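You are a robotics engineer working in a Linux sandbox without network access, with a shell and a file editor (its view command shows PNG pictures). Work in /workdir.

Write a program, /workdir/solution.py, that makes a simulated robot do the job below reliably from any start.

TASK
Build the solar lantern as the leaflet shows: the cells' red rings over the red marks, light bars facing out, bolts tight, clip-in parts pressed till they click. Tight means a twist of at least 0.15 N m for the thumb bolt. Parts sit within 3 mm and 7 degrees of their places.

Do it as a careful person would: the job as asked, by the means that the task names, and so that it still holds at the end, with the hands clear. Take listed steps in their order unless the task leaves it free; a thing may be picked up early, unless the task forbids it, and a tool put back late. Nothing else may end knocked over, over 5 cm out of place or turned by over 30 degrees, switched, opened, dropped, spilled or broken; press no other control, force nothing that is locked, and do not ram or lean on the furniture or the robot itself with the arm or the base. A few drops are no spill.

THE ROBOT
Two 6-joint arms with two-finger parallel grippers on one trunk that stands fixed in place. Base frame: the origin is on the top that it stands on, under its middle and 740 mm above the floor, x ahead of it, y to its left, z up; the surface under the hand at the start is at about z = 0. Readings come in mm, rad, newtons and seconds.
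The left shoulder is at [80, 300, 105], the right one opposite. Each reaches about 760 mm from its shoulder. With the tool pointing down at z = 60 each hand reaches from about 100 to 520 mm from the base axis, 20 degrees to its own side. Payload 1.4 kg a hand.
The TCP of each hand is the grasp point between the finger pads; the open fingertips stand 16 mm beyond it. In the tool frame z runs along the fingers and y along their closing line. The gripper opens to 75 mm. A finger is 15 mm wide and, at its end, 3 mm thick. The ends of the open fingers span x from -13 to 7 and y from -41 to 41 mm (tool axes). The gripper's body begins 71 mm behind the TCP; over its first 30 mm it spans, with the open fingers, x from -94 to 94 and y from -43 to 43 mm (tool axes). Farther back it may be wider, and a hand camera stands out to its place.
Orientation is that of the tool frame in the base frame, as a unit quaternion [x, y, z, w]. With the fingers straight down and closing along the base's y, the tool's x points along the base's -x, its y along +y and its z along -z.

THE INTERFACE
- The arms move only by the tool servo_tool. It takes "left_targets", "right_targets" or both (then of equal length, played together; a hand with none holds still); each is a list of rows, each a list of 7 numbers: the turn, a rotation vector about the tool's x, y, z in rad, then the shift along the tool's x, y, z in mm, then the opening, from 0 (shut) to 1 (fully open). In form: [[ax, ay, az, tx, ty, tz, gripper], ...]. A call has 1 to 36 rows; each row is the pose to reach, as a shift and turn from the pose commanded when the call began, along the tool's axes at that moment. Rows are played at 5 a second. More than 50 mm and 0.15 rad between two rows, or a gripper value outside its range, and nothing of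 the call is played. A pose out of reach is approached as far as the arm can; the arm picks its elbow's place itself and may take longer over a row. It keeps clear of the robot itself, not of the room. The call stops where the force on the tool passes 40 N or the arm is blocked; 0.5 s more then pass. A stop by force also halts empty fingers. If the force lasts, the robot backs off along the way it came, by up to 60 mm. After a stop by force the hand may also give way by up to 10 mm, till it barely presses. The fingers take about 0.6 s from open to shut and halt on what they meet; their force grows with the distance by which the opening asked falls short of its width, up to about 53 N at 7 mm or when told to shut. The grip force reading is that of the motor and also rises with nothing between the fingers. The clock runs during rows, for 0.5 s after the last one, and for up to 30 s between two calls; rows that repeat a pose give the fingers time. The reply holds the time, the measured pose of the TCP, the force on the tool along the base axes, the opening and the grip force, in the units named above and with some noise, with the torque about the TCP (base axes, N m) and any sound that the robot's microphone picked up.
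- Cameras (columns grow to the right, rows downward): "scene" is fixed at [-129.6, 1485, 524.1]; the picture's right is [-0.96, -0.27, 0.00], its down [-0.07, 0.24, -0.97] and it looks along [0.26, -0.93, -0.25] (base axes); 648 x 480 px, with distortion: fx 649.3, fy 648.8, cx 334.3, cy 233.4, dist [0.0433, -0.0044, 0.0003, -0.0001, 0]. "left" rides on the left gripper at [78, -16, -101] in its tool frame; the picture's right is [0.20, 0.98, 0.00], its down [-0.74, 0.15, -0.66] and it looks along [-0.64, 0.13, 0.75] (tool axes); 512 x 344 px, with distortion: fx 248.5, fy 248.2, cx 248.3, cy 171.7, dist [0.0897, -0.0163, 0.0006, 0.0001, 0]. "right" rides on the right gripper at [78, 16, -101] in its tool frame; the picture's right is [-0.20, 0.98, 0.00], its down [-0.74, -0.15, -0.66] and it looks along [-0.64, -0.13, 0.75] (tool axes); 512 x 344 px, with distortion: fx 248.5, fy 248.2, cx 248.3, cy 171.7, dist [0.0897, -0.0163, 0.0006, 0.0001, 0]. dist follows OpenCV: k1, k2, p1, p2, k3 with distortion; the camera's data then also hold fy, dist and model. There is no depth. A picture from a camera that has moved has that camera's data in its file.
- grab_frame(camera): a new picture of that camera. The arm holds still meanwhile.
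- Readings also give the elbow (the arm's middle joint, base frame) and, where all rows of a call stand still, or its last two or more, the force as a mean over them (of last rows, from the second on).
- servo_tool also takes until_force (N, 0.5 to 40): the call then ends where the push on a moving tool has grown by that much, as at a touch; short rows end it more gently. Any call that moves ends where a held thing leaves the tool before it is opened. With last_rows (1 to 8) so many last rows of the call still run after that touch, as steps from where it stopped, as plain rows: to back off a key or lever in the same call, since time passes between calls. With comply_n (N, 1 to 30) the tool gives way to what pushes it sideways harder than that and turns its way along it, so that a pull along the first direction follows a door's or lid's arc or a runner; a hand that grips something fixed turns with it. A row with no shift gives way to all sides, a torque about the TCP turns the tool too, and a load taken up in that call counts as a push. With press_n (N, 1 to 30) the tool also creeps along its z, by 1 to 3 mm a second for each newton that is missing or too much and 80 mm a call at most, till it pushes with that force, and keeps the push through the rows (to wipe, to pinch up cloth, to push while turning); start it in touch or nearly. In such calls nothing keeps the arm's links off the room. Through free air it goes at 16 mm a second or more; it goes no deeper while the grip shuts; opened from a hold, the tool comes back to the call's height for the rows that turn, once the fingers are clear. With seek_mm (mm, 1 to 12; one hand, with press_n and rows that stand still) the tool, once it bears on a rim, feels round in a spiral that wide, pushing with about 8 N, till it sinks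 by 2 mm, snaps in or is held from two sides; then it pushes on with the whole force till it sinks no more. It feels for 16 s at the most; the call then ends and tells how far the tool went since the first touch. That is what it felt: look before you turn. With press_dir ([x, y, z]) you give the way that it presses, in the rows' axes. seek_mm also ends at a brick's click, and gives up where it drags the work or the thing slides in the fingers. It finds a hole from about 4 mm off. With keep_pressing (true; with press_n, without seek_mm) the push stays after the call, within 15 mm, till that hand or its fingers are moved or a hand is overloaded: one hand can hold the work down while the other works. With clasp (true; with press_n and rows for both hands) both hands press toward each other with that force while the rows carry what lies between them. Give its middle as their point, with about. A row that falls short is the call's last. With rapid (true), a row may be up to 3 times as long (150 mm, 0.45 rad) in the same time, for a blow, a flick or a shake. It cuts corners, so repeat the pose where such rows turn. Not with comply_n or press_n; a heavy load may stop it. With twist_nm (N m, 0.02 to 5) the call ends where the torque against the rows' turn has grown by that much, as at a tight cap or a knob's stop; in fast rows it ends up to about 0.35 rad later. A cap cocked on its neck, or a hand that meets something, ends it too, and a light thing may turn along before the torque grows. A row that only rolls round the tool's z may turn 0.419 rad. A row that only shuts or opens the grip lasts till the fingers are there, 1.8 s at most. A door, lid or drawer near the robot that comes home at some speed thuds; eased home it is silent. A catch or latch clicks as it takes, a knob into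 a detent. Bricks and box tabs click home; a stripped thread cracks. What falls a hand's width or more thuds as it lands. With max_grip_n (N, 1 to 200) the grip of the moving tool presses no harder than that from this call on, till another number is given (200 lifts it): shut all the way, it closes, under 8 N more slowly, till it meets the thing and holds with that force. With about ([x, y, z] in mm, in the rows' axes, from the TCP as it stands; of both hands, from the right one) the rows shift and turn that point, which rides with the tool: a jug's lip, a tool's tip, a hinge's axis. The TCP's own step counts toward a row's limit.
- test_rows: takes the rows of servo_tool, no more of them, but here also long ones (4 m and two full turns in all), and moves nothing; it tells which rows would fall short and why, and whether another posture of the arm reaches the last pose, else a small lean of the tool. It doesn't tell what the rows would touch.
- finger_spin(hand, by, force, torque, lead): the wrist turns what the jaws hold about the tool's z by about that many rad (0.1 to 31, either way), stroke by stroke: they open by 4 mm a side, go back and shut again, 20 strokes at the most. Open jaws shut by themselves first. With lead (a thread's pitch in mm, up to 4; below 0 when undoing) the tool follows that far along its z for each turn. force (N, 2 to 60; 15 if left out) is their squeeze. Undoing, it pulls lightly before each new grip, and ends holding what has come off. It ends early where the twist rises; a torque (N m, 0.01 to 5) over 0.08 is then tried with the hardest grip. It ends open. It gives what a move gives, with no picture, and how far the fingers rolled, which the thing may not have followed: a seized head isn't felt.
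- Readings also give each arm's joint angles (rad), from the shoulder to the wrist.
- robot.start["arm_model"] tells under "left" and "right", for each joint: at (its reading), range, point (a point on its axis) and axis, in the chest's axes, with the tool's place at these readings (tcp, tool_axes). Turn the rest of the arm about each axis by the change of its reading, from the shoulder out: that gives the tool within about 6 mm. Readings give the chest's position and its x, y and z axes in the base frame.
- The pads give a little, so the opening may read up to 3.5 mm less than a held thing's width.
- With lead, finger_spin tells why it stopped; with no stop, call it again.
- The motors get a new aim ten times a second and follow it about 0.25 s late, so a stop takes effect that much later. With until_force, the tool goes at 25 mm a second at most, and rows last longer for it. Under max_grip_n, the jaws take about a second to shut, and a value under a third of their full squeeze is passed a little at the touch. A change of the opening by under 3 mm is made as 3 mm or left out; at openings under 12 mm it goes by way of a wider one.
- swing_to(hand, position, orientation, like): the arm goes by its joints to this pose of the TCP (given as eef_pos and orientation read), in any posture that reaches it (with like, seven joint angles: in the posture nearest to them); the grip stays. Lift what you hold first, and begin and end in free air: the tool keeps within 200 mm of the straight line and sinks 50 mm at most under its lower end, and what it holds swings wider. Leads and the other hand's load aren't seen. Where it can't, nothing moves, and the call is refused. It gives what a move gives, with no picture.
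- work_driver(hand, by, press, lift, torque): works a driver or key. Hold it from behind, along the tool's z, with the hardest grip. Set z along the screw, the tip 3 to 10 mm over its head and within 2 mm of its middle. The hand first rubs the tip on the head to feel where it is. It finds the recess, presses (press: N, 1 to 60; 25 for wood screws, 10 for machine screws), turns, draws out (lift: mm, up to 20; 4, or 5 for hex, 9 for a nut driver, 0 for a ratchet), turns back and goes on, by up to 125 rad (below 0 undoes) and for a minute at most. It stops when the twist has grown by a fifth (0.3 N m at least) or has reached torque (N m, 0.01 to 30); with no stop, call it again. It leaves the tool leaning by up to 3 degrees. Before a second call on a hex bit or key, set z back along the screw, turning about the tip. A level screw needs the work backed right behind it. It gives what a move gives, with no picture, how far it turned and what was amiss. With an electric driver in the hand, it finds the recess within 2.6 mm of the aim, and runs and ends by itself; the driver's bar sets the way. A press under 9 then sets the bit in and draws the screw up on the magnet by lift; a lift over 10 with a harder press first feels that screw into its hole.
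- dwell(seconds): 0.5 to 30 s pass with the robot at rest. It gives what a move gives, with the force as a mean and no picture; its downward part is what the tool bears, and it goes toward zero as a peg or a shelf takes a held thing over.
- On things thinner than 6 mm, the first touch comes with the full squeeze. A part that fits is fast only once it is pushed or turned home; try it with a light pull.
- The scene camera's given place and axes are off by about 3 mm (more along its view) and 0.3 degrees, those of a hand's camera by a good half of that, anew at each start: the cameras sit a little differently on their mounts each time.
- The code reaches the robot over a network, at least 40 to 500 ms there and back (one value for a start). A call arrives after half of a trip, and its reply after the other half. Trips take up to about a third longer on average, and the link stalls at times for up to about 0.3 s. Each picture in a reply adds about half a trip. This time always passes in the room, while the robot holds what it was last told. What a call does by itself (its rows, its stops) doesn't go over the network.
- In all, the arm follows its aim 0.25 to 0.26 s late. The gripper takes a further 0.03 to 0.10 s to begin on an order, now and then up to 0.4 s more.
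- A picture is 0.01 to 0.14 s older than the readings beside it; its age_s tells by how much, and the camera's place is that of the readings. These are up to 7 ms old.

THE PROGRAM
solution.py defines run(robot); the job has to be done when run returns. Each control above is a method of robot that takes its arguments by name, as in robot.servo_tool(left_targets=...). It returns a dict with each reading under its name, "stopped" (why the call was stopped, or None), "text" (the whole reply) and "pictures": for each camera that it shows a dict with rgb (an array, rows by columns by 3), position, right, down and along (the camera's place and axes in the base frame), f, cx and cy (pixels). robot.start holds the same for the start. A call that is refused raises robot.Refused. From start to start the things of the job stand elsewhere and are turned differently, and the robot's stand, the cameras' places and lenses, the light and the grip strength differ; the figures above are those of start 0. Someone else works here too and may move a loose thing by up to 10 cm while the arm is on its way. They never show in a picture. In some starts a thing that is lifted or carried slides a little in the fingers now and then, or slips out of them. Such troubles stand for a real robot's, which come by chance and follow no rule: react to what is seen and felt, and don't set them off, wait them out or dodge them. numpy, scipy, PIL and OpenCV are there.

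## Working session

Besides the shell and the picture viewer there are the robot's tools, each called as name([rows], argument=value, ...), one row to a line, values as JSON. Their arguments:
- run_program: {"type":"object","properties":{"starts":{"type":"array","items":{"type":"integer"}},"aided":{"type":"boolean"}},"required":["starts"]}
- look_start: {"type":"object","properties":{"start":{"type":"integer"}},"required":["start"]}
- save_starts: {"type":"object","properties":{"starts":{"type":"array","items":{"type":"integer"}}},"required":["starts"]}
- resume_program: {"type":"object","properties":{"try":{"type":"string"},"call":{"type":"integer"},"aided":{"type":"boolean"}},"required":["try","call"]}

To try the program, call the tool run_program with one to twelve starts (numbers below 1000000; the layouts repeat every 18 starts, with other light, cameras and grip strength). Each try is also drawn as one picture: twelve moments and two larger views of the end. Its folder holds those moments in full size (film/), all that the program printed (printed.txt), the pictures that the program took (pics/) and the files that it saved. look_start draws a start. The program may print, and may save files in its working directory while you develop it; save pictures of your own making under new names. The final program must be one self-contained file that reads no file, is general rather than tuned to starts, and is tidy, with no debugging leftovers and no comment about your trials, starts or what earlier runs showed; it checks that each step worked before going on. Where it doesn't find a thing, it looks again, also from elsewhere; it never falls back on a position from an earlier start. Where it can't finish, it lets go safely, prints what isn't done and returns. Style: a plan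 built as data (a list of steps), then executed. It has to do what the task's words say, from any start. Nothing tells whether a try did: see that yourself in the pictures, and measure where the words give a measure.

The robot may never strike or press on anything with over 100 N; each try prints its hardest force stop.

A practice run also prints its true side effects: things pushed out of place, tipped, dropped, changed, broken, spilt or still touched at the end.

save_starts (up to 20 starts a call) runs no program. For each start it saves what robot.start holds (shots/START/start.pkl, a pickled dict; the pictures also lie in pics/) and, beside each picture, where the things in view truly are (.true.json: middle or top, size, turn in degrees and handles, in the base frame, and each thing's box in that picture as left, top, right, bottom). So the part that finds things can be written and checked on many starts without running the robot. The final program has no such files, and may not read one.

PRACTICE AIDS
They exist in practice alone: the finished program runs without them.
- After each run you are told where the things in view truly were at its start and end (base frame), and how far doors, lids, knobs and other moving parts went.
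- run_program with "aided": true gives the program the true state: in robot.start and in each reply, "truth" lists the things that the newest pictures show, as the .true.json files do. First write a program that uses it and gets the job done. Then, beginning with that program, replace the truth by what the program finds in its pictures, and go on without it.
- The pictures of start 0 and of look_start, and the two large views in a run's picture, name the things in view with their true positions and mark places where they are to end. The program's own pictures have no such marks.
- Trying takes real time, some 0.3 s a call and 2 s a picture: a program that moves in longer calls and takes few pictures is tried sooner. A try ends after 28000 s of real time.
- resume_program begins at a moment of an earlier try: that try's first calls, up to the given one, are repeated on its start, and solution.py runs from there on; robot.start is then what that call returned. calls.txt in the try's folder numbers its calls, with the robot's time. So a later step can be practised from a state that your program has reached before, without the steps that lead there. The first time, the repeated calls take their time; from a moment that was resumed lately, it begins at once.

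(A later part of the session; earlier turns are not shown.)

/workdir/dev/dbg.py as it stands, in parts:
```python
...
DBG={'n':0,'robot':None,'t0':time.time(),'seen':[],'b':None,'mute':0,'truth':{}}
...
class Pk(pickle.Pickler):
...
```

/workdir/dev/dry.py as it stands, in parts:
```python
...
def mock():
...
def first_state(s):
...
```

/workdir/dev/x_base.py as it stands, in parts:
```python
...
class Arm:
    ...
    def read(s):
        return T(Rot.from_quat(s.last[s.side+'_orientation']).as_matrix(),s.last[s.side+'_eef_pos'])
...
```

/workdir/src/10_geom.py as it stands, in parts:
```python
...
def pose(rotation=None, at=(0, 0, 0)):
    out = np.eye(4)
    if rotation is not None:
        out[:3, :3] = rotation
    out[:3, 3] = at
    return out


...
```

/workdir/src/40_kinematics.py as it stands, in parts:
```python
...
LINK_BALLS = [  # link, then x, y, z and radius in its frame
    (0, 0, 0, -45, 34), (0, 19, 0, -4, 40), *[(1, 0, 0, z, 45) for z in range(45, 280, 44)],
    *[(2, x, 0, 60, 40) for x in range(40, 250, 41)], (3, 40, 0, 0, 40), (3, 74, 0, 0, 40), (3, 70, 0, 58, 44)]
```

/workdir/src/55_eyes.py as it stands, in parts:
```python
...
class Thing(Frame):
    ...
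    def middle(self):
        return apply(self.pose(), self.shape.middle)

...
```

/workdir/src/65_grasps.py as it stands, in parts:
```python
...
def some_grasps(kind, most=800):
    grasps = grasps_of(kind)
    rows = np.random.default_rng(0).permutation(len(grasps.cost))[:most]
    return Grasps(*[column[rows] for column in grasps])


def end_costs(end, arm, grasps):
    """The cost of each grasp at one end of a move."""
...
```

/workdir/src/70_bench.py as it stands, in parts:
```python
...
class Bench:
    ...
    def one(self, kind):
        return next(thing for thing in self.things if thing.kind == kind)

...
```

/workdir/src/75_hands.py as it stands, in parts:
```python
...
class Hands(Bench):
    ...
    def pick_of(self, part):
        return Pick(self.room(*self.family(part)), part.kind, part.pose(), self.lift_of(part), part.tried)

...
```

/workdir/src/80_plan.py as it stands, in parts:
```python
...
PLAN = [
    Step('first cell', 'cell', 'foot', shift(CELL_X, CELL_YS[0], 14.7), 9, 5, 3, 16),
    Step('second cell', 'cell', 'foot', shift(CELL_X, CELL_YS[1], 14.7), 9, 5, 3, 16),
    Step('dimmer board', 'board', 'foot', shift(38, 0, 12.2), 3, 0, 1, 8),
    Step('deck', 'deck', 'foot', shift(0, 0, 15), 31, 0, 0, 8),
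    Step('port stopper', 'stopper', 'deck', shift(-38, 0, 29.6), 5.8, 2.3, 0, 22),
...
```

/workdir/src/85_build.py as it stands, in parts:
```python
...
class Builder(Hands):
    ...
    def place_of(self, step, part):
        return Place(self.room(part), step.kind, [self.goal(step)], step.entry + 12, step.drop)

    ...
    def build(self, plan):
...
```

```bash
cd /workdir; cat src/85_build.py; sed -n 1,22p src/40_kinematics.py; sed -n 70,111p src/40_kinematics.py
```

```text
# ---------------------------------------------------------------- the build

CORE_PLAY = spread_of(0.08, 0.08, 0, 0.15, 0.15, 0.8)
TALL_KINDS = ('bar', 'pillar', 'bolt', 'handle')  # they cannot be left standing on the bench


class Builder(Hands):
    def __init__(self, robot):
        super().__init__(robot)
        self.foot = self.one('foot')
        self.placed = {'foot': (self.foot, UPRIGHT)}
        self.setbacks, self.begun = Counter(), {}

    def lose(self, thing):
        super().lose(thing)
        self.placed = {name: entry for name, entry in self.placed.items() if entry[0] is not thing or thing is self.foot}

    def seat_of(self, step):
        """A cell is turned so that its ring comes over the mark in its pocket."""
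        turned = step.kind == 'cell' and any(x < CELL_X and y == step.seat[1, 3] for x, y in self.marks)
        return step.seat @ HALF_TURN if turned else step.seat

    def goal(self, step):
        host, seat = self.placed[step.host]
        return host.pose() @ inv(seat) @ self.seat_of(step)

    def anchors(self, step):
        names = dict.fromkeys(['foot', 'deck', 'roof', step.host])
        return [self.placed[name][0] for name in names if name in self.placed and self.placed[name][0].kind != 'bolt']

    def see_lantern(self, view, step):
        """Follows the lantern by the parts of it that matter for a step."""
        self.foot.loosen(level_doubt(self.foot.pose(), 0.6, 0.02, 0.02, 0.5))
        anchors = self.anchors(step)
        if anchors[-1].kind == 'core':
            anchors[-1].loosen(CORE_PLAY)
        before = view.scene(self.foot, [thing for thing in self.things if self.root_of(thing) is not self.foot])[1:]
        plain = any(view.shows(apply(thing.pose(), thing.shape.skin), before).mean() > 0.6 for thing in anchors)
        for shaken in (0, 1):
            self.foot.loosen(shaken * level_doubt(self.foot.pose(), 6, 0.02, 0.02, 5))
            scores = [score for thing in anchors for score in [self.eyes.observe(view, thing, 0.42)] if score is not None]
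            if not plain or max(scores, default=1) > 0.42:
                return
        self.lose(self.foot)
        raise Setback('the lantern is not where it was')

    def rate_sites(self, steps):
        """Poses for the foot, with the costs of doing the steps there."""
        lantern = self.family(self.foot)
        places = [(x, y) for x in range(150, 431, 28) for y in range(-180, 331, 34)]
        sites, costs = free_spots(self.room(*lantern), self.foot.shape, UPRIGHT, places, range(0, 360, 20))
        keep = np.argsort(costs + norm(sites[:, :2, 3] - (230, 0)) / 40)[:360]
        sites, costs = np.r_[[self.foot.pose()], sites[keep]], np.r_[0, costs[keep]]
        spans = cdist(sites[:, :2, 3], [arm.base[:2, 3] for arm in self.arms])
        costs += (np.maximum(200 - spans, 0) / 4 + np.maximum(spans - 520, 0) / 12).sum(1)
        scene = [(thing.shape, inv(self.foot.pose()) @ thing.pose()) for thing in lantern]
        gone = list(lantern)
        for step in (step for step in steps if isinstance(step, Step)):
            part = next((thing for thing in self.things if thing.kind == step.kind and thing not in gone), None)
            gone.append(part)
            if part.known and step.kind not in ('knob', 'core', 'globe', 'disc', 'pillar'):
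                grasps, least = some_grasps(step.kind), np.inf
                pick = Pick(self.room(*gone), step.kind, part.pose(), self.lift_of(part))
                for arm in self.arms:
                    picks = end_costs(pick, arm, grasps)
                    if step.kind in ('stopper', 'handle'):
                        rest = lying(part.shape, LAYS.get(step.kind, part.looks.rests)[0])
                        picks = np.minimum(picks, REGRASP + table_grasps(arm, step.kind, grasps, rest))
                    if step.kind != 'stopper':
                        picks = np.minimum(picks, HANDOVER)
                    least = np.minimum(least, spot_costs(arm, step.kind, grasps, grasps.cost + picks, sites, self.seat_of(step),
                                                         scene, step.entry + 12, min(step.drop, 16)))
                costs = costs + np.minimum(least, 40)
            scene = scene + [(part.shape, step.seat)]
        return sites, costs

    def set_down(self, part, goal):
        """Moves a part to another place on the bench."""
        place = Place(self.room(*self.family(part)), part.kind, [goal], 22, 0)
        move = plan_move(self.arms, grasps_of(part.kind), self.pick_of(part), place)
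        if not move:
            return False
        self.take(part, move)
        self.lay_down(move)
        return True

    def lay_down(self, move):
        arm, part = move.arm, move.arm.held
        goal = move.place.tool @ inv(move.hold)
        goal = goal @ nearest_twin(part.kind, goal, move.place.tool @ part.local)
        if not self.travel(arm, arm.joints_for(raised(goal @ inv(part.local), 22))):
            raise Setback(f'no way to lay the {part.kind} down')
        self.see_held(self.snap(arm), part)
        arm.slide_to(raised(goal @ inv(part.local), 4), 6)
        arm.slide_to(raised(goal @ inv(part.local), -1.5), 2, free=False)
        part.lay(settled(part.shape, part.pose()), 2, 3)
        part.tried = []
        self.let_go(arm, move.place.opening, move.back)
        self.see_lying(self.snap(arm), part)

    def put_aside(self, arm):
        """Lays what a hand holds on a free spot of the bench, in a way that its grip allows."""
        part, room = arm.held, self.room(*self.family(arm.held))
        ways = [*LAYS.get(part.kind, ()), *part.looks.rests, UPRIGHT]
        for (clear, drop), way in itertools.product(((18, 0), (10, 6), (6, 24)), ways + [way @ HALF_TURN for way in ways]):
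            lay = lying(part.shape, way)
            frames, costs = free_spots(room, part.shape, lay, SPARE_PLACES, range(0, 360, 30), clear)
            rows = np.argsort(costs + norm(frames[:, :2, 3] - arm.base[:2, 3] - (260, 0)) / 150)
            for batch in np.array_split(frames[rows[:240]], 4) if len(rows) > 4 else ():
                move = self.plan_held(arm, Place(room, part.kind, batch @ lay, 22 + drop, drop))
                if move:
                    self.lay_down(move)
                    return self.examine(part, [])
        raise Trouble(f'there is no place to put the {part.kind} down')

    def free_hands(self):
        for arm in self.arms:
            if arm.held:
                self.put_aside(arm)

    def stand_foot(self, steps):
        self.free_hands()
        if self.shove(self.foot):
            raise Setback('the foot had to be pushed')
        sites, costs = self.rate_sites(steps)
        costs[0] -= 4
        for row in np.argsort(costs)[:12]:
            if row == 0 or self.set_down(self.foot, sites[row]):
                return

    def relay(self, part, step, direct):
        """Lays a part down elsewhere or on another face, so that a hand can take it the way that its step needs.

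        If that cannot be done directly, the part is first laid where more grasps are possible."""
        grasps = some_grasps(part.kind)
        pick, place = self.pick_of(part), self.place_of(step, part)
        picks, places = (np.array([grasps.cost + end_costs(end, arm, grasps) for arm in self.arms]) for end in (pick, place))
        lays = [lying(part.shape, way) for way in LAYS.get(part.kind, part.looks.rests[:1])]
        if direct:
            return any(self.set_down(part, goal) for goal in self.waystations(part, grasps, lays, picks, places, place))
        onward = np.full(len(grasps.cost), np.inf)
        for lay in lays:
            last = table_grasps(self.arms[0], part.kind, grasps, settled(part.shape, lay)) + places.min(0)
            onward = np.minimum(onward, table_grasps(self.arms[0], part.kind, grasps, lay) + last.min())
        now = settled(part.shape, pose(part.pose()[:3, :3]))
        onward[np.isfinite(picks).any(0)] = np.inf
        return any(self.set_down(part, goal) for goal in self.waystations(part, grasps, [now], picks, [grasps.cost + onward] * 2))

    def waystations(self, part, grasps, lays, picks, places, place=None):
        """Poses on the bench that suit both the grasps that bring a part and those that take it on, the best first."""
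        room, options = self.room(part), []
        for number, lay in enumerate(lays):
            frames, costs = free_spots(room, part.shape, lay, SPARE_PLACES, range(0, 360, 30), 18)
            rows = np.argsort(costs + norm(frames[:, :2, 3] - part.middle()[:2]) / 300)[:360]
            frames, costs = frames[rows], costs[rows] + number ** 2
            for end, way in ((picks, lay), (places, settled(part.shape, lay))):
                costs += np.min([spot_costs(arm, part.kind, grasps, own, frames, way, [], 22)
                                 for arm, own in zip(self.arms, end)], 0)
            options += [(cost, frame @ lay) for cost, frame in zip(costs, frames) if np.isfinite(cost)]
        for _, goal in sorted(options, key=lambda option: option[0])[:40]:
            pick = Pick(room, part.kind, settled(part.shape, goal), 22)
            onward = grasps._replace(cost=np.min(places, 0))
            if plan_move(self.arms, onward, pick, place):
                yield goal

    def shove(self, part):
        """Pushes or rakes a part that no hand can take to where one can. Tells whether it did."""
        room, grasps = self.room(part), some_grasps(part.kind)
        if part.parent or plan_move(self.arms, grasps, self.pick_of(part), None):
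            return False
        for start, stroke, goal in shoves(part, self.eyes.dice):
            if room.gaps(skin_balls(part.shape, raised(goal, 1))[None], floor=False) < 8:
                continue
            cost, arm, first, last = min((plan_shove(self.room(), room, arm, start + EZ, stroke) for arm in self.arms),
                                         key=lambda plan: plan[0])
            if (cost < 8 and plan_move(self.arms, grasps, Pick(room, part.kind, goal, 22), None, 12)
                    and self.travel(arm, arm.joints_for(raised(first, 14)), 0)):
                arm.slide_to(raised(first, 6), 3)
                arm.slide_to(raised(last, 6), 5, free=False)
                arm.slide_to(raised(shift(*-4 * unit(stroke)) @ arm.hand.pose(), 30), 8)
                part.local = goal
                self.lose(part)
                return True
        return False

    def place_of(self, step, part):
        return Place(self.room(part), step.kind, [self.goal(step)], step.entry + 12, step.drop)

    def plan_step(self, step):
        """The best part for a step and the way to bring it; a part that has left its holder comes first."""
        parts = [part for part in self.things if part.kind == step.kind and not part.built]
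        if not any(part.known for part in parts) and not any(self.locate(self.root_of(part)) for part in parts):
            raise Trouble(f'the {step.kind} is not to be found')
        parts = [part for part in parts if part.known]
        parts = [part for part in parts if self.root_of(part).kind not in SEATS] or parts
        best = parts[0], None
        for part in parts:
            limit = best[1].cost - 0.5 if best[1] else np.inf
            move = plan_move(self.arms, grasps_of(step.kind), self.pick_of(part), self.place_of(step, part), limit)
            best = (part, move) if move else best
        return best

    def plan_giving(self, part, step):
        """A way to take a part so that it comes to its place by being handed over once, or else twice."""
        pick, place = self.pick_of(part), self.place_of(step, part)
        gives, takes = ({arm: grasps_for(end, arm, part.kind) for arm in self.arms} for end in (pick, place))
        for twice, arm in itertools.product((False, True), self.arms):
            onward = giving_grasps(arm.other, part.kind, takes[arm]) if twice else takes[arm.other]
            for row, _ in meetings(self.room(part), arm, part.kind, gives[arm], onward)[:3]:
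                move = plan_move([arm], Grasps(*[column[[row]] for column in gives[arm]]), pick, None)
                if move:
                    return move
        return None

    def pass_on(self, arm, step):
        """Gets a held part into a grip that suits its step, by handing it over once or twice. Gives the move, or None."""
        part, place = arm.held, self.place_of(step, arm.held)
        move = self.hand_over(arm, grasps_for(place, arm.other, part.kind), place)
        if not move:
            takes = grasps_for(place, arm, part.kind)
            move = self.hand_over(arm, giving_grasps(arm.other, part.kind, takes)) and self.hand_over(arm.other, takes, place)
        return move

    def fetch(self, step):
        """Gets a part for a step into a hand, in a grip that suits the step. Gives the move."""
        for arm in self.arms:
            if arm.held and arm.held.kind == step.kind:
                arm.chances -= 1
                move = arm.chances >= 0 and self.plan_held(arm, self.place_of(step, arm.held))
                move = move or (step.kind in TALL_KINDS and self.pass_on(arm, step))
                if move:
                    return move
                break
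        in_vain = False
        for _ in range(7):
            self.free_hands()
            part, move = self.plan_step(step)
            if move:
                self.take(part, move)
                return move
            if self.relay(part, step, direct=True) or (in_vain and self.relay(part, step, direct=False)):
                continue
            move = self.plan_giving(part, step)
            if move:
                self.take(part, move)
                move = self.pass_on(move.arm, step)
                if move:
                    return move
                in_vain = True
            elif part.tried:
                part.tried = []
            elif not (self.relay(part, step, direct=False) or self.shove(part)):
                break
        raise Trouble(f'no hand can bring the {step.kind} to its place')

    def do(self, step):
        if isinstance(step, Tighten):
            Screwing(self, step).run()
        elif step.name in self.begun and self.begun[step.name].came_home():
            self.begun.pop(step.name).finish()
        else:
            self.begun[step.name] = Fitting(self, step, self.fetch(step))
            self.begun[step.name].run()

    def mend(self, plan):
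        """While fewer clips hold than have been fitted, presses their parts once more, the last first."""
        clips = [step for step in plan if isinstance(step, Step) and step.clip and step.name in self.placed]
        for step in clips[::-1]:
            if self.sounds.count('snap') - self.sounds.count('pop') < len(clips):
                part = self.placed[step.name][0]
                self.poke(apply(part.pose(), part.shape.high * EZ), step.press + 4)

    def recover(self):
        """Looks for whatever has been lost."""
        for thing in self.things:
            if thing.missed and thing.known and not thing.parent:
                self.lose(thing)
            if not thing.known and thing.parent is None and not thing.sought:
                self.locate(thing)
                thing.sought = True
        if not self.foot.known and not self.locate(self.foot):
            raise Trouble('the foot is not to be found')

    def attempt(self, name, action, *arguments):
        """Tells whether an action went through without a setback."""
        if self.setbacks[name] > 8:
            raise Trouble(f'{name} failed time after time')
        try:
            self.recover()
            action(*arguments)
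        except Setback as setback:
            print(f'{name}: {setback}; trying again', flush=True)
            self.setbacks[name] += 1
            return False
        return True

    def undone(self, plan):
        return [step for step in plan if step.name not in self.placed]

    def build(self, plan):
        self.survey()
        while not self.attempt('standing the foot', self.stand_foot, plan):
            pass
        while steps := self.undone(plan):
            heard = len(self.sounds)
            self.attempt(steps[0].name, self.do, steps[0])
            if 'pop' in self.sounds[heard:]:
                self.attempt('pressing the clips', self.mend, plan)

    def stand_back(self):
        """Lays down what the hands still hold, and takes them clear."""
        for arm in self.arms:
            with contextlib.suppress(Setback, Trouble):
                if arm.held:
                    self.put_aside(arm)
        for arm in 2 * self.arms:
            with contextlib.suppress(Setback):
                self.park(arm)
# ---------------------------------------------------------------- the arms' build

JOINT_LOW = np.array([-2.583, -1.536, 0.035, -1.536, 0.035, -2.059])
JOINT_HIGH = np.array([3.019, 2.059, 3.054, 1.536, 3.107, 2.059])
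JOINT_KEEP = np.array([0.1, 0.1, 0.42, 0.03, 0.25, 0.04])
UPPER_ARM, FOREARM, WRIST = 264.0, np.array([245.0, 0.0, 60.0]), 74.0
STRAIGHT_ELBOW = np.arctan2(FOREARM[2], FOREARM[0])
TIP = 16.5
FINGER = np.array([  # z, far x, near x, inner y, outer y
    (TIP, -5, 6, 0, 2.6), (0, -19, 7, 0, 6.5), (-35, -52, 9.5, 0.4, 15.5), (-55, -92, 11, 0.9, 23), (-71, -92, 12, 1, 23)])
FINGER_EDGE = np.array([(7.95, 0, 12.66), (7.95, 1.64, 12.66), (8.16, 6.28, -14), (8.14, 20.9, -49.1)])  # the camera's side


def spin(axis, angles):
    """Turns about the axis 0, 1 or 2, as an array of poses."""
    out = np.zeros(np.shape(angles) + (4, 4))
    a, b = (axis + 1) % 3, (axis + 2) % 3
    out[..., axis, axis] = out[..., 3, 3] = 1
    out[..., a, a] = out[..., b, b] = np.cos(angles)
    out[..., b, a] = np.sin(angles)
    out[..., a, b] = -out[..., b, a]
    return out
    grown[0, 0] += 0.7
    return [[(x, y, cut[0]) for cut in pair for x in cut[1:3] for y in cut[3:]] for pair in zip(grown, grown[1:])]


def finger_balls():
    """Balls (x, y, z, radius) that fill the finger on the tool's +y side when shut."""
    balls, z = [], TIP - 1.3
    while z > -71:
        far, near, inner, outer = (np.interp(-z, -FINGER[:, 0], FINGER[:, k]) for k in range(1, 5))
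        radius = (outer - inner) / 2
        pitch = max(3.0, 1.2 * radius)
        xs = np.linspace(far + radius, near - 0.8 * radius, int((near - far) / pitch) + 1)
        balls += [(x, inner + radius, z, radius) for x in xs]
        z -= pitch
    for z in (-12, -24, -35, -45, -55, -66):
        far, near, inner, outer = (np.interp(-z, -FINGER[:, 0], FINGER[:, k]) for k in range(1, 5))
        balls += [(far, inner + 1, z, 1), (far, outer, z, 1), (near, outer, z, 1)]
    return np.array(balls)


def hand_balls(sign, opening):
    """Balls that fill the fingers, the gripper's body and the camera, in the tool's frame; for one opening or many."""
    body = [(x, y, -86, 20) for x in (-74, -53, -31, -10) for y in (-28, 0, 28)]
    body += [(x, y, z, 1) for x in (-94, 10) for y in (-43, 0, 43) for z in (-71, -101)]
    body += [(-44, 0, z, 38) for z in (-115, -140, -165)]
    body += [(x, sign * (x + 44) / 8, -116, 12) for x in (0, 18, 36, 54)] + [(84, 16 * sign, -108, 21)]
    finger = padded(FINGER_BALLS) + np.asarray(opening)[..., None, None] * (0, 0.5, 0, 0)
    body = np.broadcast_to(padded(np.array(body, float)), finger.shape[:-2] + (len(body), 4))
    return np.concatenate([finger, finger * (1, -1, 1, 1), body], -2)


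def padded(balls):
    """The farther from the fingers' ends, the less surely the hand's place is known."""
    return balls + np.clip(0.035 * (norm(balls[:, :3] - TIP * EZ) - 35), 0, 4)[:, None] * (0, 0, 0, 1)


FINGER_BALLS = finger_balls()
FINGERS = [Shape(*[Hull('finger', np.array(points) * (1, side, 1)) for points in finger_shape()]) for side in (-1, 1)]
RAIL = Shape(Prism('finger', 106, 130, -101, -66, x=-39))
LINK_BALLS = [  # link, then x, y, z and radius in its frame
    (0, 0, 0, -45, 34), (0, 19, 0, -4, 40), *[(1, 0, 0, z, 45) for z in range(45, 280, 44)],
    *[(2, x, 0, 60, 40) for x in range(40, 250, 41)], (3, 40, 0, 0, 40), (3, 74, 0, 0, 40), (3, 70, 0, 58, 44)]
```

```bash
cd /workdir; cat src/65_grasps.py; tail -3 /tmp/dry.txt | cut -c1-330; grep -n "handle" runs/036_start67/dbg.txt | grep -v " see " | cut -c1-220
```

```text
# ---------------------------------------------------------------- where and how a part is gripped

Pinch = namedtuple('Pinch', 'at axis width cost pitch', defaults=(0.0, 6))
PINCHES = {
    'foot': [Pinch((x, 0, 7), EY, 56, abs(x) / 20) for x in (-30, 0, 30)],
    'cell': [Pinch((0, 0, 3.5), EX, 65), Pinch((0, 0, 0), EY, 18.4, 2)],
    'board': [Pinch((0, 0, 7.5), EX, 13), Pinch((0, 0, 7.5), EY, 13, 0.5)],
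    'deck': [Pinch((x, 0, 11), EY, 56, abs(x) / 12) for x in (-25, 0, 25)],
    'stopper': [Pinch((0, 0, 10), EY, 20, pitch=3), Pinch((0, 0, 10), EX, 12, pitch=12)],
    'knob': [Pinch((0, 0, 9), EY, 15.4)],
    'core': [Pinch((0, 0, z), EY, 29.4) for z in (20, 29)],
    'bar': [Pinch((0, 0, z), axis, width, cost + (47 - z) / 25) for z in (30, 39, 47)
            for axis, width, cost in ((EX, 12, 0), (EY, 3, 1))] + [Pinch((0, 0, 14), EX, 12, 1.5)],
    'globe': [Pinch((0, 0, z), EY, 49.2) for z in (42, 60)],
    'disc': [Pinch((0, 0, 13), EY, 49)],
    'pillar': [Pinch((0, 0, z), EY, 14) for z in (45, 60, 75)],
    'roof': [Pinch((x, 0, 8), EY, 56, abs(x) / 12) for x in (-25, 0, 25)],
    'bolt': [Pinch((0, 0, 134), EY, 22)] + [Pinch((0, 0, z), EY, 5, 1.5) for z in (60, 85, 110)],
    'panel': [Pinch((0, 0, 2), EY, 44), Pinch((0, 0, 2), EX, 66, 1)],
    'handle': [Pinch((0, 0, 35), EZ, 9.5), Pinch((0, 0, 35), EY, 12.2)]
              + [Pinch((x, 0, 18), EX, 11.4, 2) for x in (-41.5, 41.5)],
}
PAD = np.array([(x, 0, z) for z in np.arange(-12.5, TIP, 1.5) for x in np.arange(-19, 7, 1.5)
                if x > np.interp(-z, -FINGER[:, 0], FINGER[:, 1])])
HAND_EYE = np.array([78.0, 0.0, -101.0])  # about where a hand has its camera, which cannot follow a flat part edge-on
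Grasps = namedtuple('Grasps', 'tool at width back cost')
Option = namedtuple('Option', 'cost tool opening extra')
Move = namedtuple('Move', 'cost arm hold width back pick place')


def twins_of(kind):
    """The turns that leave a part as it is."""
    return spin(2, np.arange(0, 360, 360 / (LOOKS[kind].turns or 24)) * DEG)


def some_twins(kind):
    return twins_of(kind)[::1 if LOOKS[kind].turns else 3]


def nearest_twin(kind, place, like):
    """Of those turns, the one that makes a part's pose most like another."""
    wanted = place[:3, :3].T @ like[:3, :3]
    return max(twins_of(kind), key=lambda twin: np.trace(twin[:3, :3].T @ wanted))


@functools.cache
def grasps_of(kind):
    """Tool poses in a part's frame. Each has the place and width of its grip, and how far to back off to be clear."""
    shape, found = SHAPES[kind], []
    hands = {pinch.width: hand_balls(1, pinch.width + 4) for pinch in PINCHES[kind]}
    leans = [(pinch, angle) for pinch in PINCHES[kind] for angle in range(0, 360, pinch.pitch)]
    reaches = (1.5, 3, 5, 9, 15) + (0.4,) * (kind in FACES)
    for (pinch, angle), reach in itertools.product(leans, reaches):
        across = EZ if pinch.axis[2] == 0 else EY
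        along = -turn(pinch.axis * angle * DEG) @ across
        for way in (1, -1) if LOOKS[kind].turns % 2 else (1,):
            tool = pose(np.c_[np.cross(way * pinch.axis, along), way * pinch.axis, along], pinch.at - along * (TIP - reach))
            balls = carried(tool, hands[pinch.width])
            gaps = shape.distance(balls[:, :3]) - balls[:, 3]
            if (gaps < np.where(balls[:, 3] > 15, 2, 0.5)).any():
                continue
            sides = [shape.distance(apply(tool, PAD + side * EY * (pinch.width / 2 - 0.7))) < 0 for side in (-1, 1)]
            touched = PAD[sides[0] & sides[1]]
            if len(touched) < 6:
                continue
            local = apply(inv(tool), shape.skin)
            between = local[(np.abs(local[:, 1]) < pinch.width / 2 + 8) & (np.abs(local[:, 0] + 5) < 22), 2]
            back = TIP + 14 - max(np.r_[between, TIP - reach].min(), -35)
            cost = pinch.cost + 9 / np.sqrt(touched.var(0).sum()) + 1.5 / np.clip(reach, 0.7, 7) + 0.5 * (1 + along[2])
            if kind in FACES and abs(unit(apply(tool, HAND_EYE) - shape.middle) @ FACES[kind]) < 0.36:
                cost += 2.5
            found.append((tool, pinch.at, pinch.width, back, cost + 1.5 * max(1.9 - gaps.min(), 0)))
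    return Grasps(*map(np.array, zip(*found)))


def reach_costs(arm, *stages):
    """The cost of an arm's passing through tool poses; infinite where it cannot."""
    room = np.min([joint_room(arm.joints_for(tools)) for tools in np.broadcast_arrays(*stages)], 0)
    return np.where(room > 0.005, 0.03 / (np.abs(room) + 0.012), np.inf)


def gap_costs(gaps, least):
    return np.where(gaps > least, 2.5 / (np.maximum(gaps - least, 0) + 1), np.inf)


def raised(tools, heights):
    out = tools + np.zeros(np.shape(heights) + (1, 1))
    out[..., 2, 3] += heights
    return out


def backed(tools, lengths):
    out = tools.copy()
    out[..., :3, 3] -= tools[..., :3, 2] * np.asarray(lengths)[..., None]
    return out


class Pick:
    """The ways of taking a part from where it lies. Extra is the skew of the fingers against its faces.

    Ways that are like those of the moves already tried cost more."""

    def __init__(self, room, kind, place, lift, tried=()):
        self.room, self.lift = Room(room.clutter, room.scene + [(SHAPES[kind], place)]), lift
        self.without, self.tried = room, tried
        self.sunk = 2.2 * (kind in FACES)  # the fingers' ends may bear on what a flat part lies on
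        self.twins = place @ twins_of(kind)
        pliant = LOOKS[kind].turns and lift < 33  # a part that stands deep in a holder would jam in it if it were turned
        self.extras = np.array([0, 8, -8, 16, -16] if pliant else [0])

    def survey(self, arm, grasps):
        """Tool poses and their costs without regard to collisions, by grasp, twin and extra."""
        pivots = np.array([shift(*apply(inv(tool), at)) for tool, at in zip(grasps.tool, grasps.at)])[:, None]
        skewed = grasps.tool[:, None] @ pivots @ spin(0, self.extras * DEG) @ np.linalg.inv(pivots)
        tools = self.twins[:, None] @ skewed[:, None]
        costs = np.full(tools.shape[:3], np.inf)
        rows = (tools[..., 2, 2] < 0.2) & (tools[..., 2, 3] > 3)
        backs = np.broadcast_to(grasps.back[:, None, None], rows.shape)[rows]
        costs[rows] = reach_costs(arm, tools[rows], backed(tools[rows], backs), raised(tools[rows], self.lift))
        repeats = sum(np.exp(8 * ((tools * move.pick.tool)[..., :3, :3].sum((-1, -2)) - 3)) for move in self.tried if move.arm is arm)
        return tools, costs + np.where(repeats < 2.2, 3 * repeats, np.inf) + np.abs(self.extras) / 3 + (1 + tools[..., 2, 2])

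    def check(self, arm, tools, widths, backs, _):
        """The costs of collisions and the openings to use."""
        costs, openings = np.full(len(tools), np.inf), widths.copy()
        joints = arm.joints_for(raised(tools, self.sunk))
        shut = self.without.arm_gaps(arm, joints, widths + 2)
        for slack, price in ((18, 0), (11, 0.5), (6, 2)):
            rows = np.flatnonzero((costs > price + 0.8) & (shut >= 0))
            if not len(rows):
                break
            wide = np.minimum(widths[rows] + slack, FULL_OPENING)
            trial = price + gap_costs(self.room.arm_gaps(arm, joints[rows], wide), 0.8)
            if self.sunk:  # they must not come down beside a ledge and close on that
                trial[(shut[rows] < 3) & (self.without.arm_gaps(arm, joints[rows], wide + 6) > shut[rows] + 0.5)] = np.inf
            better = trial < costs[rows]
            costs[rows], openings[rows] = np.minimum(trial, costs[rows]), np.where(better, wide, openings[rows])
        for share in (0.5, 1):
            for room, stage, wide in ((self.room, backed(tools, share * backs), openings),
                                      (self.without, raised(tools, share * self.lift), widths)):
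                rows = np.flatnonzero(np.isfinite(costs))
                if len(rows):
                    costs[rows] += 0.4 * gap_costs(room.arm_gaps(arm, arm.joints_for(stage[rows]), wide[rows]), 0.8)
        return costs, openings


class Place:
    """The ways of lowering a part to one of some goals. Extra is the height over the goal at which it is let go."""

    def __init__(self, room, kind, goals, hover, drop):
        self.room, self.hover, self.kind = room, hover, kind
        self.twins = (np.array(goals)[:, None] @ twins_of(kind)).reshape(-1, 4, 4)
        self.extras = np.unique(np.linspace(0, drop, 4))

    def survey(self, arm, grasps):
        seated = self.twins @ grasps.tool[:, None]
        tools = raised(seated[:, :, None], self.extras)
        costs = np.full(tools.shape[:3], np.inf)
        rows = (seated[..., 2, 2] < 0.2) & (seated[..., 2, 3] > -self.extras[-1])
        backs = np.broadcast_to(grasps.back[:, None], rows.shape)[rows]
        lowest = tools[rows][:, len(self.extras) // 2]
        costs[rows] = reach_costs(arm, raised(seated[rows], self.hover), lowest, backed(lowest, backs))[:, None]
        return tools, costs + 2 * self.extras / max(self.extras[-1], 1) + 2 * (1 + tools[..., 2, 2])

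    def check(self, arm, tools, widths, backs, extras):
        costs, openings = np.full(len(tools), np.inf), widths.copy()
        widest = np.maximum(widths, 22 * (self.kind == 'bolt'))
        for slack, price in ((12, 0), (6, 0.5), (3.5, 1.5)):
            rows = np.flatnonzero(costs > price + 0.8)
            wide = np.minimum(widest[rows] + slack, FULL_OPENING)
            trial = price + gap_costs(self.room.arm_gaps(arm, arm.joints_for(tools[rows]), wide), 0.5) if len(rows) else 0
            better = trial < costs[rows]
            costs[rows], openings[rows] = np.minimum(trial, costs[rows]), np.where(better, wide, openings[rows])
        rows = np.flatnonzero(np.isfinite(costs))
        if len(rows):
            gaps = self.room.arm_gaps(arm, arm.joints_for(tools[rows]), np.maximum(widths[rows] - 2, 0))
            costs[rows] += 1.2 * np.maximum(2.5 - gaps, 0)
        for share in (0.5, 1):
            for stage, wide in ((backed(tools, share * backs), openings), (raised(tools, share * (self.hover - extras)), widths)):
                rows = np.flatnonzero(np.isfinite(costs))
                if len(rows):
                    joints = np.nan_to_num(arm.joints_for(stage[rows]))
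                    costs[rows] += 0.4 * gap_costs(self.room.arm_gaps(arm, joints, wide[rows]), 0.5)
        return costs, openings


def best_options(end, arm, grasps, rows, tools, costs, most=12):
    """For each of some grasps, its best way at one end of a move."""
    flat = costs[rows].reshape(len(rows), -1)
    chosen = [(k, column) for k, line in enumerate(flat)
              for column in spread_over(np.argsort(line)[:np.isfinite(line).sum()], most)]
    which, columns = np.array(chosen).T
    tools = tools[rows].reshape(len(rows), -1, 4, 4)[which, columns]
    extras = end.extras[columns % len(end.extras)]
    more, openings = end.check(arm, tools, grasps.width[rows][which], grasps.back[rows][which], extras)
    options = [Option(*values) for values in zip(flat[which, columns] + more, tools, openings, extras)]
    return [min((option for option, owner in zip(options, which) if owner == k), key=lambda option: option.cost)
            for k in range(len(rows))]


def spread_over(values, most):
    return values[np.unique(np.linspace(0, len(values) - 1, most).astype(int))]


def cheap_rows(costs, most):
    """The rows of the least costs, and a spread of the other finite ones."""
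    rows = np.argsort(costs)[:np.isfinite(costs).sum()]
    return np.r_[rows[:most // 4], spread_over(rows[most // 4:], most - most // 4)] if len(rows) > most else rows


def some_grasps(kind, most=800):
    grasps = grasps_of(kind)
    rows = np.random.default_rng(0).permutation(len(grasps.cost))[:most]
    return Grasps(*[column[rows] for column in grasps])


def end_costs(end, arm, grasps):
    """The cost of each grasp at one end of a move."""
    tools, costs = end.survey(arm, grasps)
    totals = costs.min((1, 2))
    rows = np.flatnonzero(np.isfinite(totals))
    if len(rows):
        totals[rows] = [option.cost for option in best_options(end, arm, grasps, rows, tools, costs, 4)]
    return totals


def spot_costs(arm, kind, grasps, costs, spots, seat, scene, hover, drop=0):
    """For each spot, the least cost of a grasp on a part that sits in a scene there. The grasps have their own costs."""
    local = raised(seat @ some_twins(kind) @ grasps.tool[:, None], drop)
    which, twin = np.nonzero(np.isfinite(costs)[:, None] & (local[..., 2, 2] < 0.2))
    if not len(which):
        return np.full(len(spots), np.inf)
    local = local[which, twin]
    gaps = Room(None, scene).gaps(carried(local, hand_balls(arm.sign, grasps.width[which] + 6)))
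    costs = costs[which] + gap_costs(gaps, 0.9) + 2 * (1 + local[:, 2, 2])
    rows = cheap_rows(costs, 100)
    tools = spots[:, None] @ local[rows]
    backs = backed(tools, grasps.back[which[rows]])
    reach = reach_costs(arm, tools, raised(tools, hover - drop), backs) + 4 * gap_costs(trunk_gaps(arm, backs), 10)
    return (costs[rows] + reach).min(1, initial=np.inf)


def plan_move(arms, grasps, pick, place, limit=np.inf):
    """The cheapest way for an arm to take a part and to put it down; either end may be None."""
    best = None
    for arm in arms:
        surveys = [end and end.survey(arm, grasps) for end in (pick, place)]
        bounds = grasps.cost + sum(survey[1].min((1, 2)) + 0.5 for survey in surveys if survey)
        order = np.argsort(bounds)
        for first in range(0, len(order), 16):
            rows = order[first:first + 16]
            rows = rows[bounds[rows] < limit - 0.3]
            if not len(rows):
                break
            totals, ends = grasps.cost[rows], []
            for end, survey in zip((pick, place), surveys):
                options = np.full(len(rows), None)
                open_rows = np.flatnonzero(totals < limit)
                if end and len(open_rows):
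                    for k, option in zip(open_rows, best_options(end, arm, grasps, rows[open_rows], *survey)):
                        options[k] = option
                        totals[k] += option.cost
                ends.append(options)
            k = np.argmin(totals)
            if totals[k] < limit:
                limit, row = totals[k], rows[k]
                best = Move(limit, arm, grasps.tool[row], grasps.width[row], grasps.back[row], ends[0][k], ends[1][k])
    return best


def touches(point):
    """Tool poses with the shut fingers' ends on a point, the spots that touch, and what their leaning costs."""
    heading, lean, side = np.meshgrid(np.arange(0, 360, 15), np.arange(-60, 61, 10), (0, 12, -12, 24, -24))
    tools = (spin(2, heading * DEG) @ spin(1, lean * DEG) @ spin(0, side * DEG) @ DOWN).reshape(-1, 4, 4)
    tips = np.c_[0.5 - 5.5 * np.tanh(12 * tools[:, 2, 0]), -2.6 * np.tanh(12 * tools[:, 2, 1]), np.full(len(tools), TIP)]
    tools[:, :3, 3] = point - np.einsum('nij,nj->ni', tools[:, :3, :3], tips)
    return tools, tips, 8 * (1 + tools[:, 2, 2]) + np.abs(side.ravel()) / 12


def best_touch(arm, costs, stages, rooms):
    """The least cost and its row, for tool poses that each pass through some stages, 6 mm higher and each in its room."""
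    costs = costs + reach_costs(arm, *stages, raised(stages[0], 14))
    rows = np.argsort(costs)[:min(100 + 50 * len(stages), np.isfinite(costs).sum())]
    if not len(rows):
        return np.inf, 0
    gaps = [room.arm_gaps(arm, arm.joints_for(raised(tools[rows], 6)), 0.0) for tools, room in zip(stages, rooms)]
    costs = costs[rows] + gap_costs(np.min(gaps, 0), 3)
    return costs.min(), rows[np.argmin(costs)]


def plan_poke(room, arm, point):
    """The best way of pressing down on a point with the shut fingers: cost, arm, tool pose and the touching spot."""
    tools, tips, costs = touches(point)
    cost, row = best_touch(arm, costs, [tools], [room])
    return cost, arm, tools[row], tips[row]


def plan_shove(before, after, arm, point, stroke):
    """The best way of sweeping the shut fingers along the bench: cost, arm, first and last tool pose.

    The hand turns as its arm swivels. The room is one before the stroke and another once it has begun."""
    tools, _, costs = touches(point)
    first, last = (yaw_of(pose(np.outer(end - arm.base[:3, 3], EX))) for end in (point, point + stroke))
    stages = [shift(*point + share * stroke) @ rot_z(share * wrap(last - first)) @ shift(*-point) @ tools
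              for share in np.linspace(0, 1, 4)]
    cost, row = best_touch(arm, costs, stages, [before] + 3 * [after])
    return cost, arm, stages[0][row], stages[-1][row]
12 ok 93s foot [234. -112.] -40 | foot:r4 LAY cell:l7 cell:l6 noview right board:l6 deck:l3 stopp:l8 LAY stopp:l5 NO TRAVEL right NO TRAVEL right knob:r5 core:r2 bar:r4 bar:r6 bar:l8 bar:r6 globe:l3 disc:r5 pilla:r3 pilla:r3 roof:l4 bolt:r5 bolt:r5 screw21 screw21 panel:l8 handl:l5 LAY handl:l7
13 FAIL no hand can bring the handle to its place 154s foot [318. 228.] 140 | foot:l4 LAY cell:l6 cell:l6 board:l6 deck:l3 stopp:l6 LAY stopp:l8 LAY stopp:l5 knob:l5 core:l2 bar:l4 bar:l6 bar:l6 bar:l8 globe:l2 disc:l5 pilla:l2 pilla:l3 roof:l5 bolt:l5 bolt:l5 screw19 screw21 panel:l7 SHOVE False
14 ok 121s foot [234. -112.] 140 | foot:r4 LAY cell:l6 noview right cell:l6 board:l6 deck:l3 stopp:r7 LAY stopp:r8 LAY stopp:r5 knob:r5 core:r2 bar:l5 bar:r6 bar:r6 bar:r6 globe:l3 disc:r5 pilla:r2 pilla:r3 roof:l5 bolt:r5 bolt:r5 screw20 screw20 panel:l8 handl:l13 LAY handl:l7
7:34 find handle False  
15:36 LOCATE handle None no truth
16:39 find handle True no truth [-0. 1. -0.]
17:42 find handle True no truth [0. 1. -0.]
393:726 STATE before handle t=1687 cpu=324 mb=375
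394:726 relay handle True
395:726 take handle left c5.0 w10 | lean 0 x0 o28 c1.3 | lean 0 x0 o22 c1.0 no truth
402:744 take handle right c6.4 w10 | lean 0 x0 o28 c1.3 | lean 90 x0 o22 c2.5 no truth
```

```bash
cd /workdir; diff bak/src_037/40_kinematics.py src/40_kinematics.py; cat > /tmp/d13.py <<'E'
src=open('/workdir/dev/dry.py').read().split("if __name__")[0]; exec(src)
b=first_state(13); mock(); b.survey=lambda:None
b.build(PLAN[:-1])
DBG['robot']=type('R',(),{'count':0})()
f=io.BytesIO(); Pk(f).dump(b); open('/tmp/s13.pkl','wb').write(f.getvalue())
step=PLAN[-1]; part=b.one('handle'); print('handle',part.pose().round(2),'foot',b.foot.pose().round(2))
print([(t.kind,t.middle().round()) for t in b.things if t.parent is None])
for ball in (LINK_BALLS[-1],(3,62,0,50,36)):
    LINK_BALLS[-1]=ball
    grasps=some_grasps('handle'); pick,place=b.pick_of(part),b.place_of(step,part)
    for arm in b.arms:
        p,q=end_costs(pick,arm,grasps),end_costs(place,arm,grasps)
        print(ball,arm.side,'picks',np.isfinite(p).sum(),p.min(),'places',np.isfinite(q).sum(),q.min(),'both',(p+q).min())
E
time python3 /tmp/d13.py; tail -3 /tmp/dry.txt | cut -c1-330
```

```text
111c111
<     *[(2, x, 0, 60, 40) for x in range(40, 250, 41)], (3, 40, 0, 0, 40), (3, 74, 0, 0, 40), (3, 74, 0, 40, 36)]
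---
>     *[(2, x, 0, 60, 40) for x in range(40, 250, 41)], (3, 40, 0, 0, 40), (3, 74, 0, 0, 40), (3, 70, 0, 58, 44)]
13 FAIL no hand can bring the handle to its place 154s foot [318. 228.] 140 | foot:l4 LAY cell:l6 cell:l6 board:l6 deck:l3 stopp:l6 LAY stopp:l8 LAY stopp:l5 knob:l5 core:l2 bar:l4 bar:l6 bar:l6 bar:l8 globe:l2 disc:l5 pilla:l2 pilla:l3 roof:l5 bolt:l5 bolt:l5 screw19 screw21 panel:l7 SHOVE False
14 ok 121s foot [234. -112.] 140 | foot:r4 LAY cell:l6 noview right cell:l6 board:l6 deck:l3 stopp:r7 LAY stopp:r8 LAY stopp:r5 knob:r5 core:r2 bar:l5 bar:r6 bar:r6 bar:r6 globe:l3 disc:r5 pilla:r2 pilla:r3 roof:l5 bolt:r5 bolt:r5 screw20 screw20 panel:l8 handl:l13 LAY handl:l7
15 ok 79s foot [318. 92.] 100 | foot:l4 LAY cell:l8 cell:l7 LAY cell:l6 board:l6 deck:l3 stopp:l8 LAY stopp:l5 knob:l5 core:l2 bar:l4 bar:l6 bar:r6 bar:r6 globe:l2 disc:l6 pilla:l3 pilla:l3 roof:l4 bolt:r5 bolt:r5 screw18 screw21 panel:l7 handl:r15Traceback (most recent call last):
  File "/tmp/d13.py", line 5, in <module>
    f=io.BytesIO(); Pk(f).dump(b); open('/tmp/s13.pkl','wb').write(f.getvalue())
                    ~~~~~~~~~~^^^
_pickle.PicklingError: Can't pickle <function <lambda> at 0x7f7c648d7b00>: attribute lookup <lambda> on __main__ failed

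real	2m1.560s
user	1m58.240s
sys	0m1.454s
```

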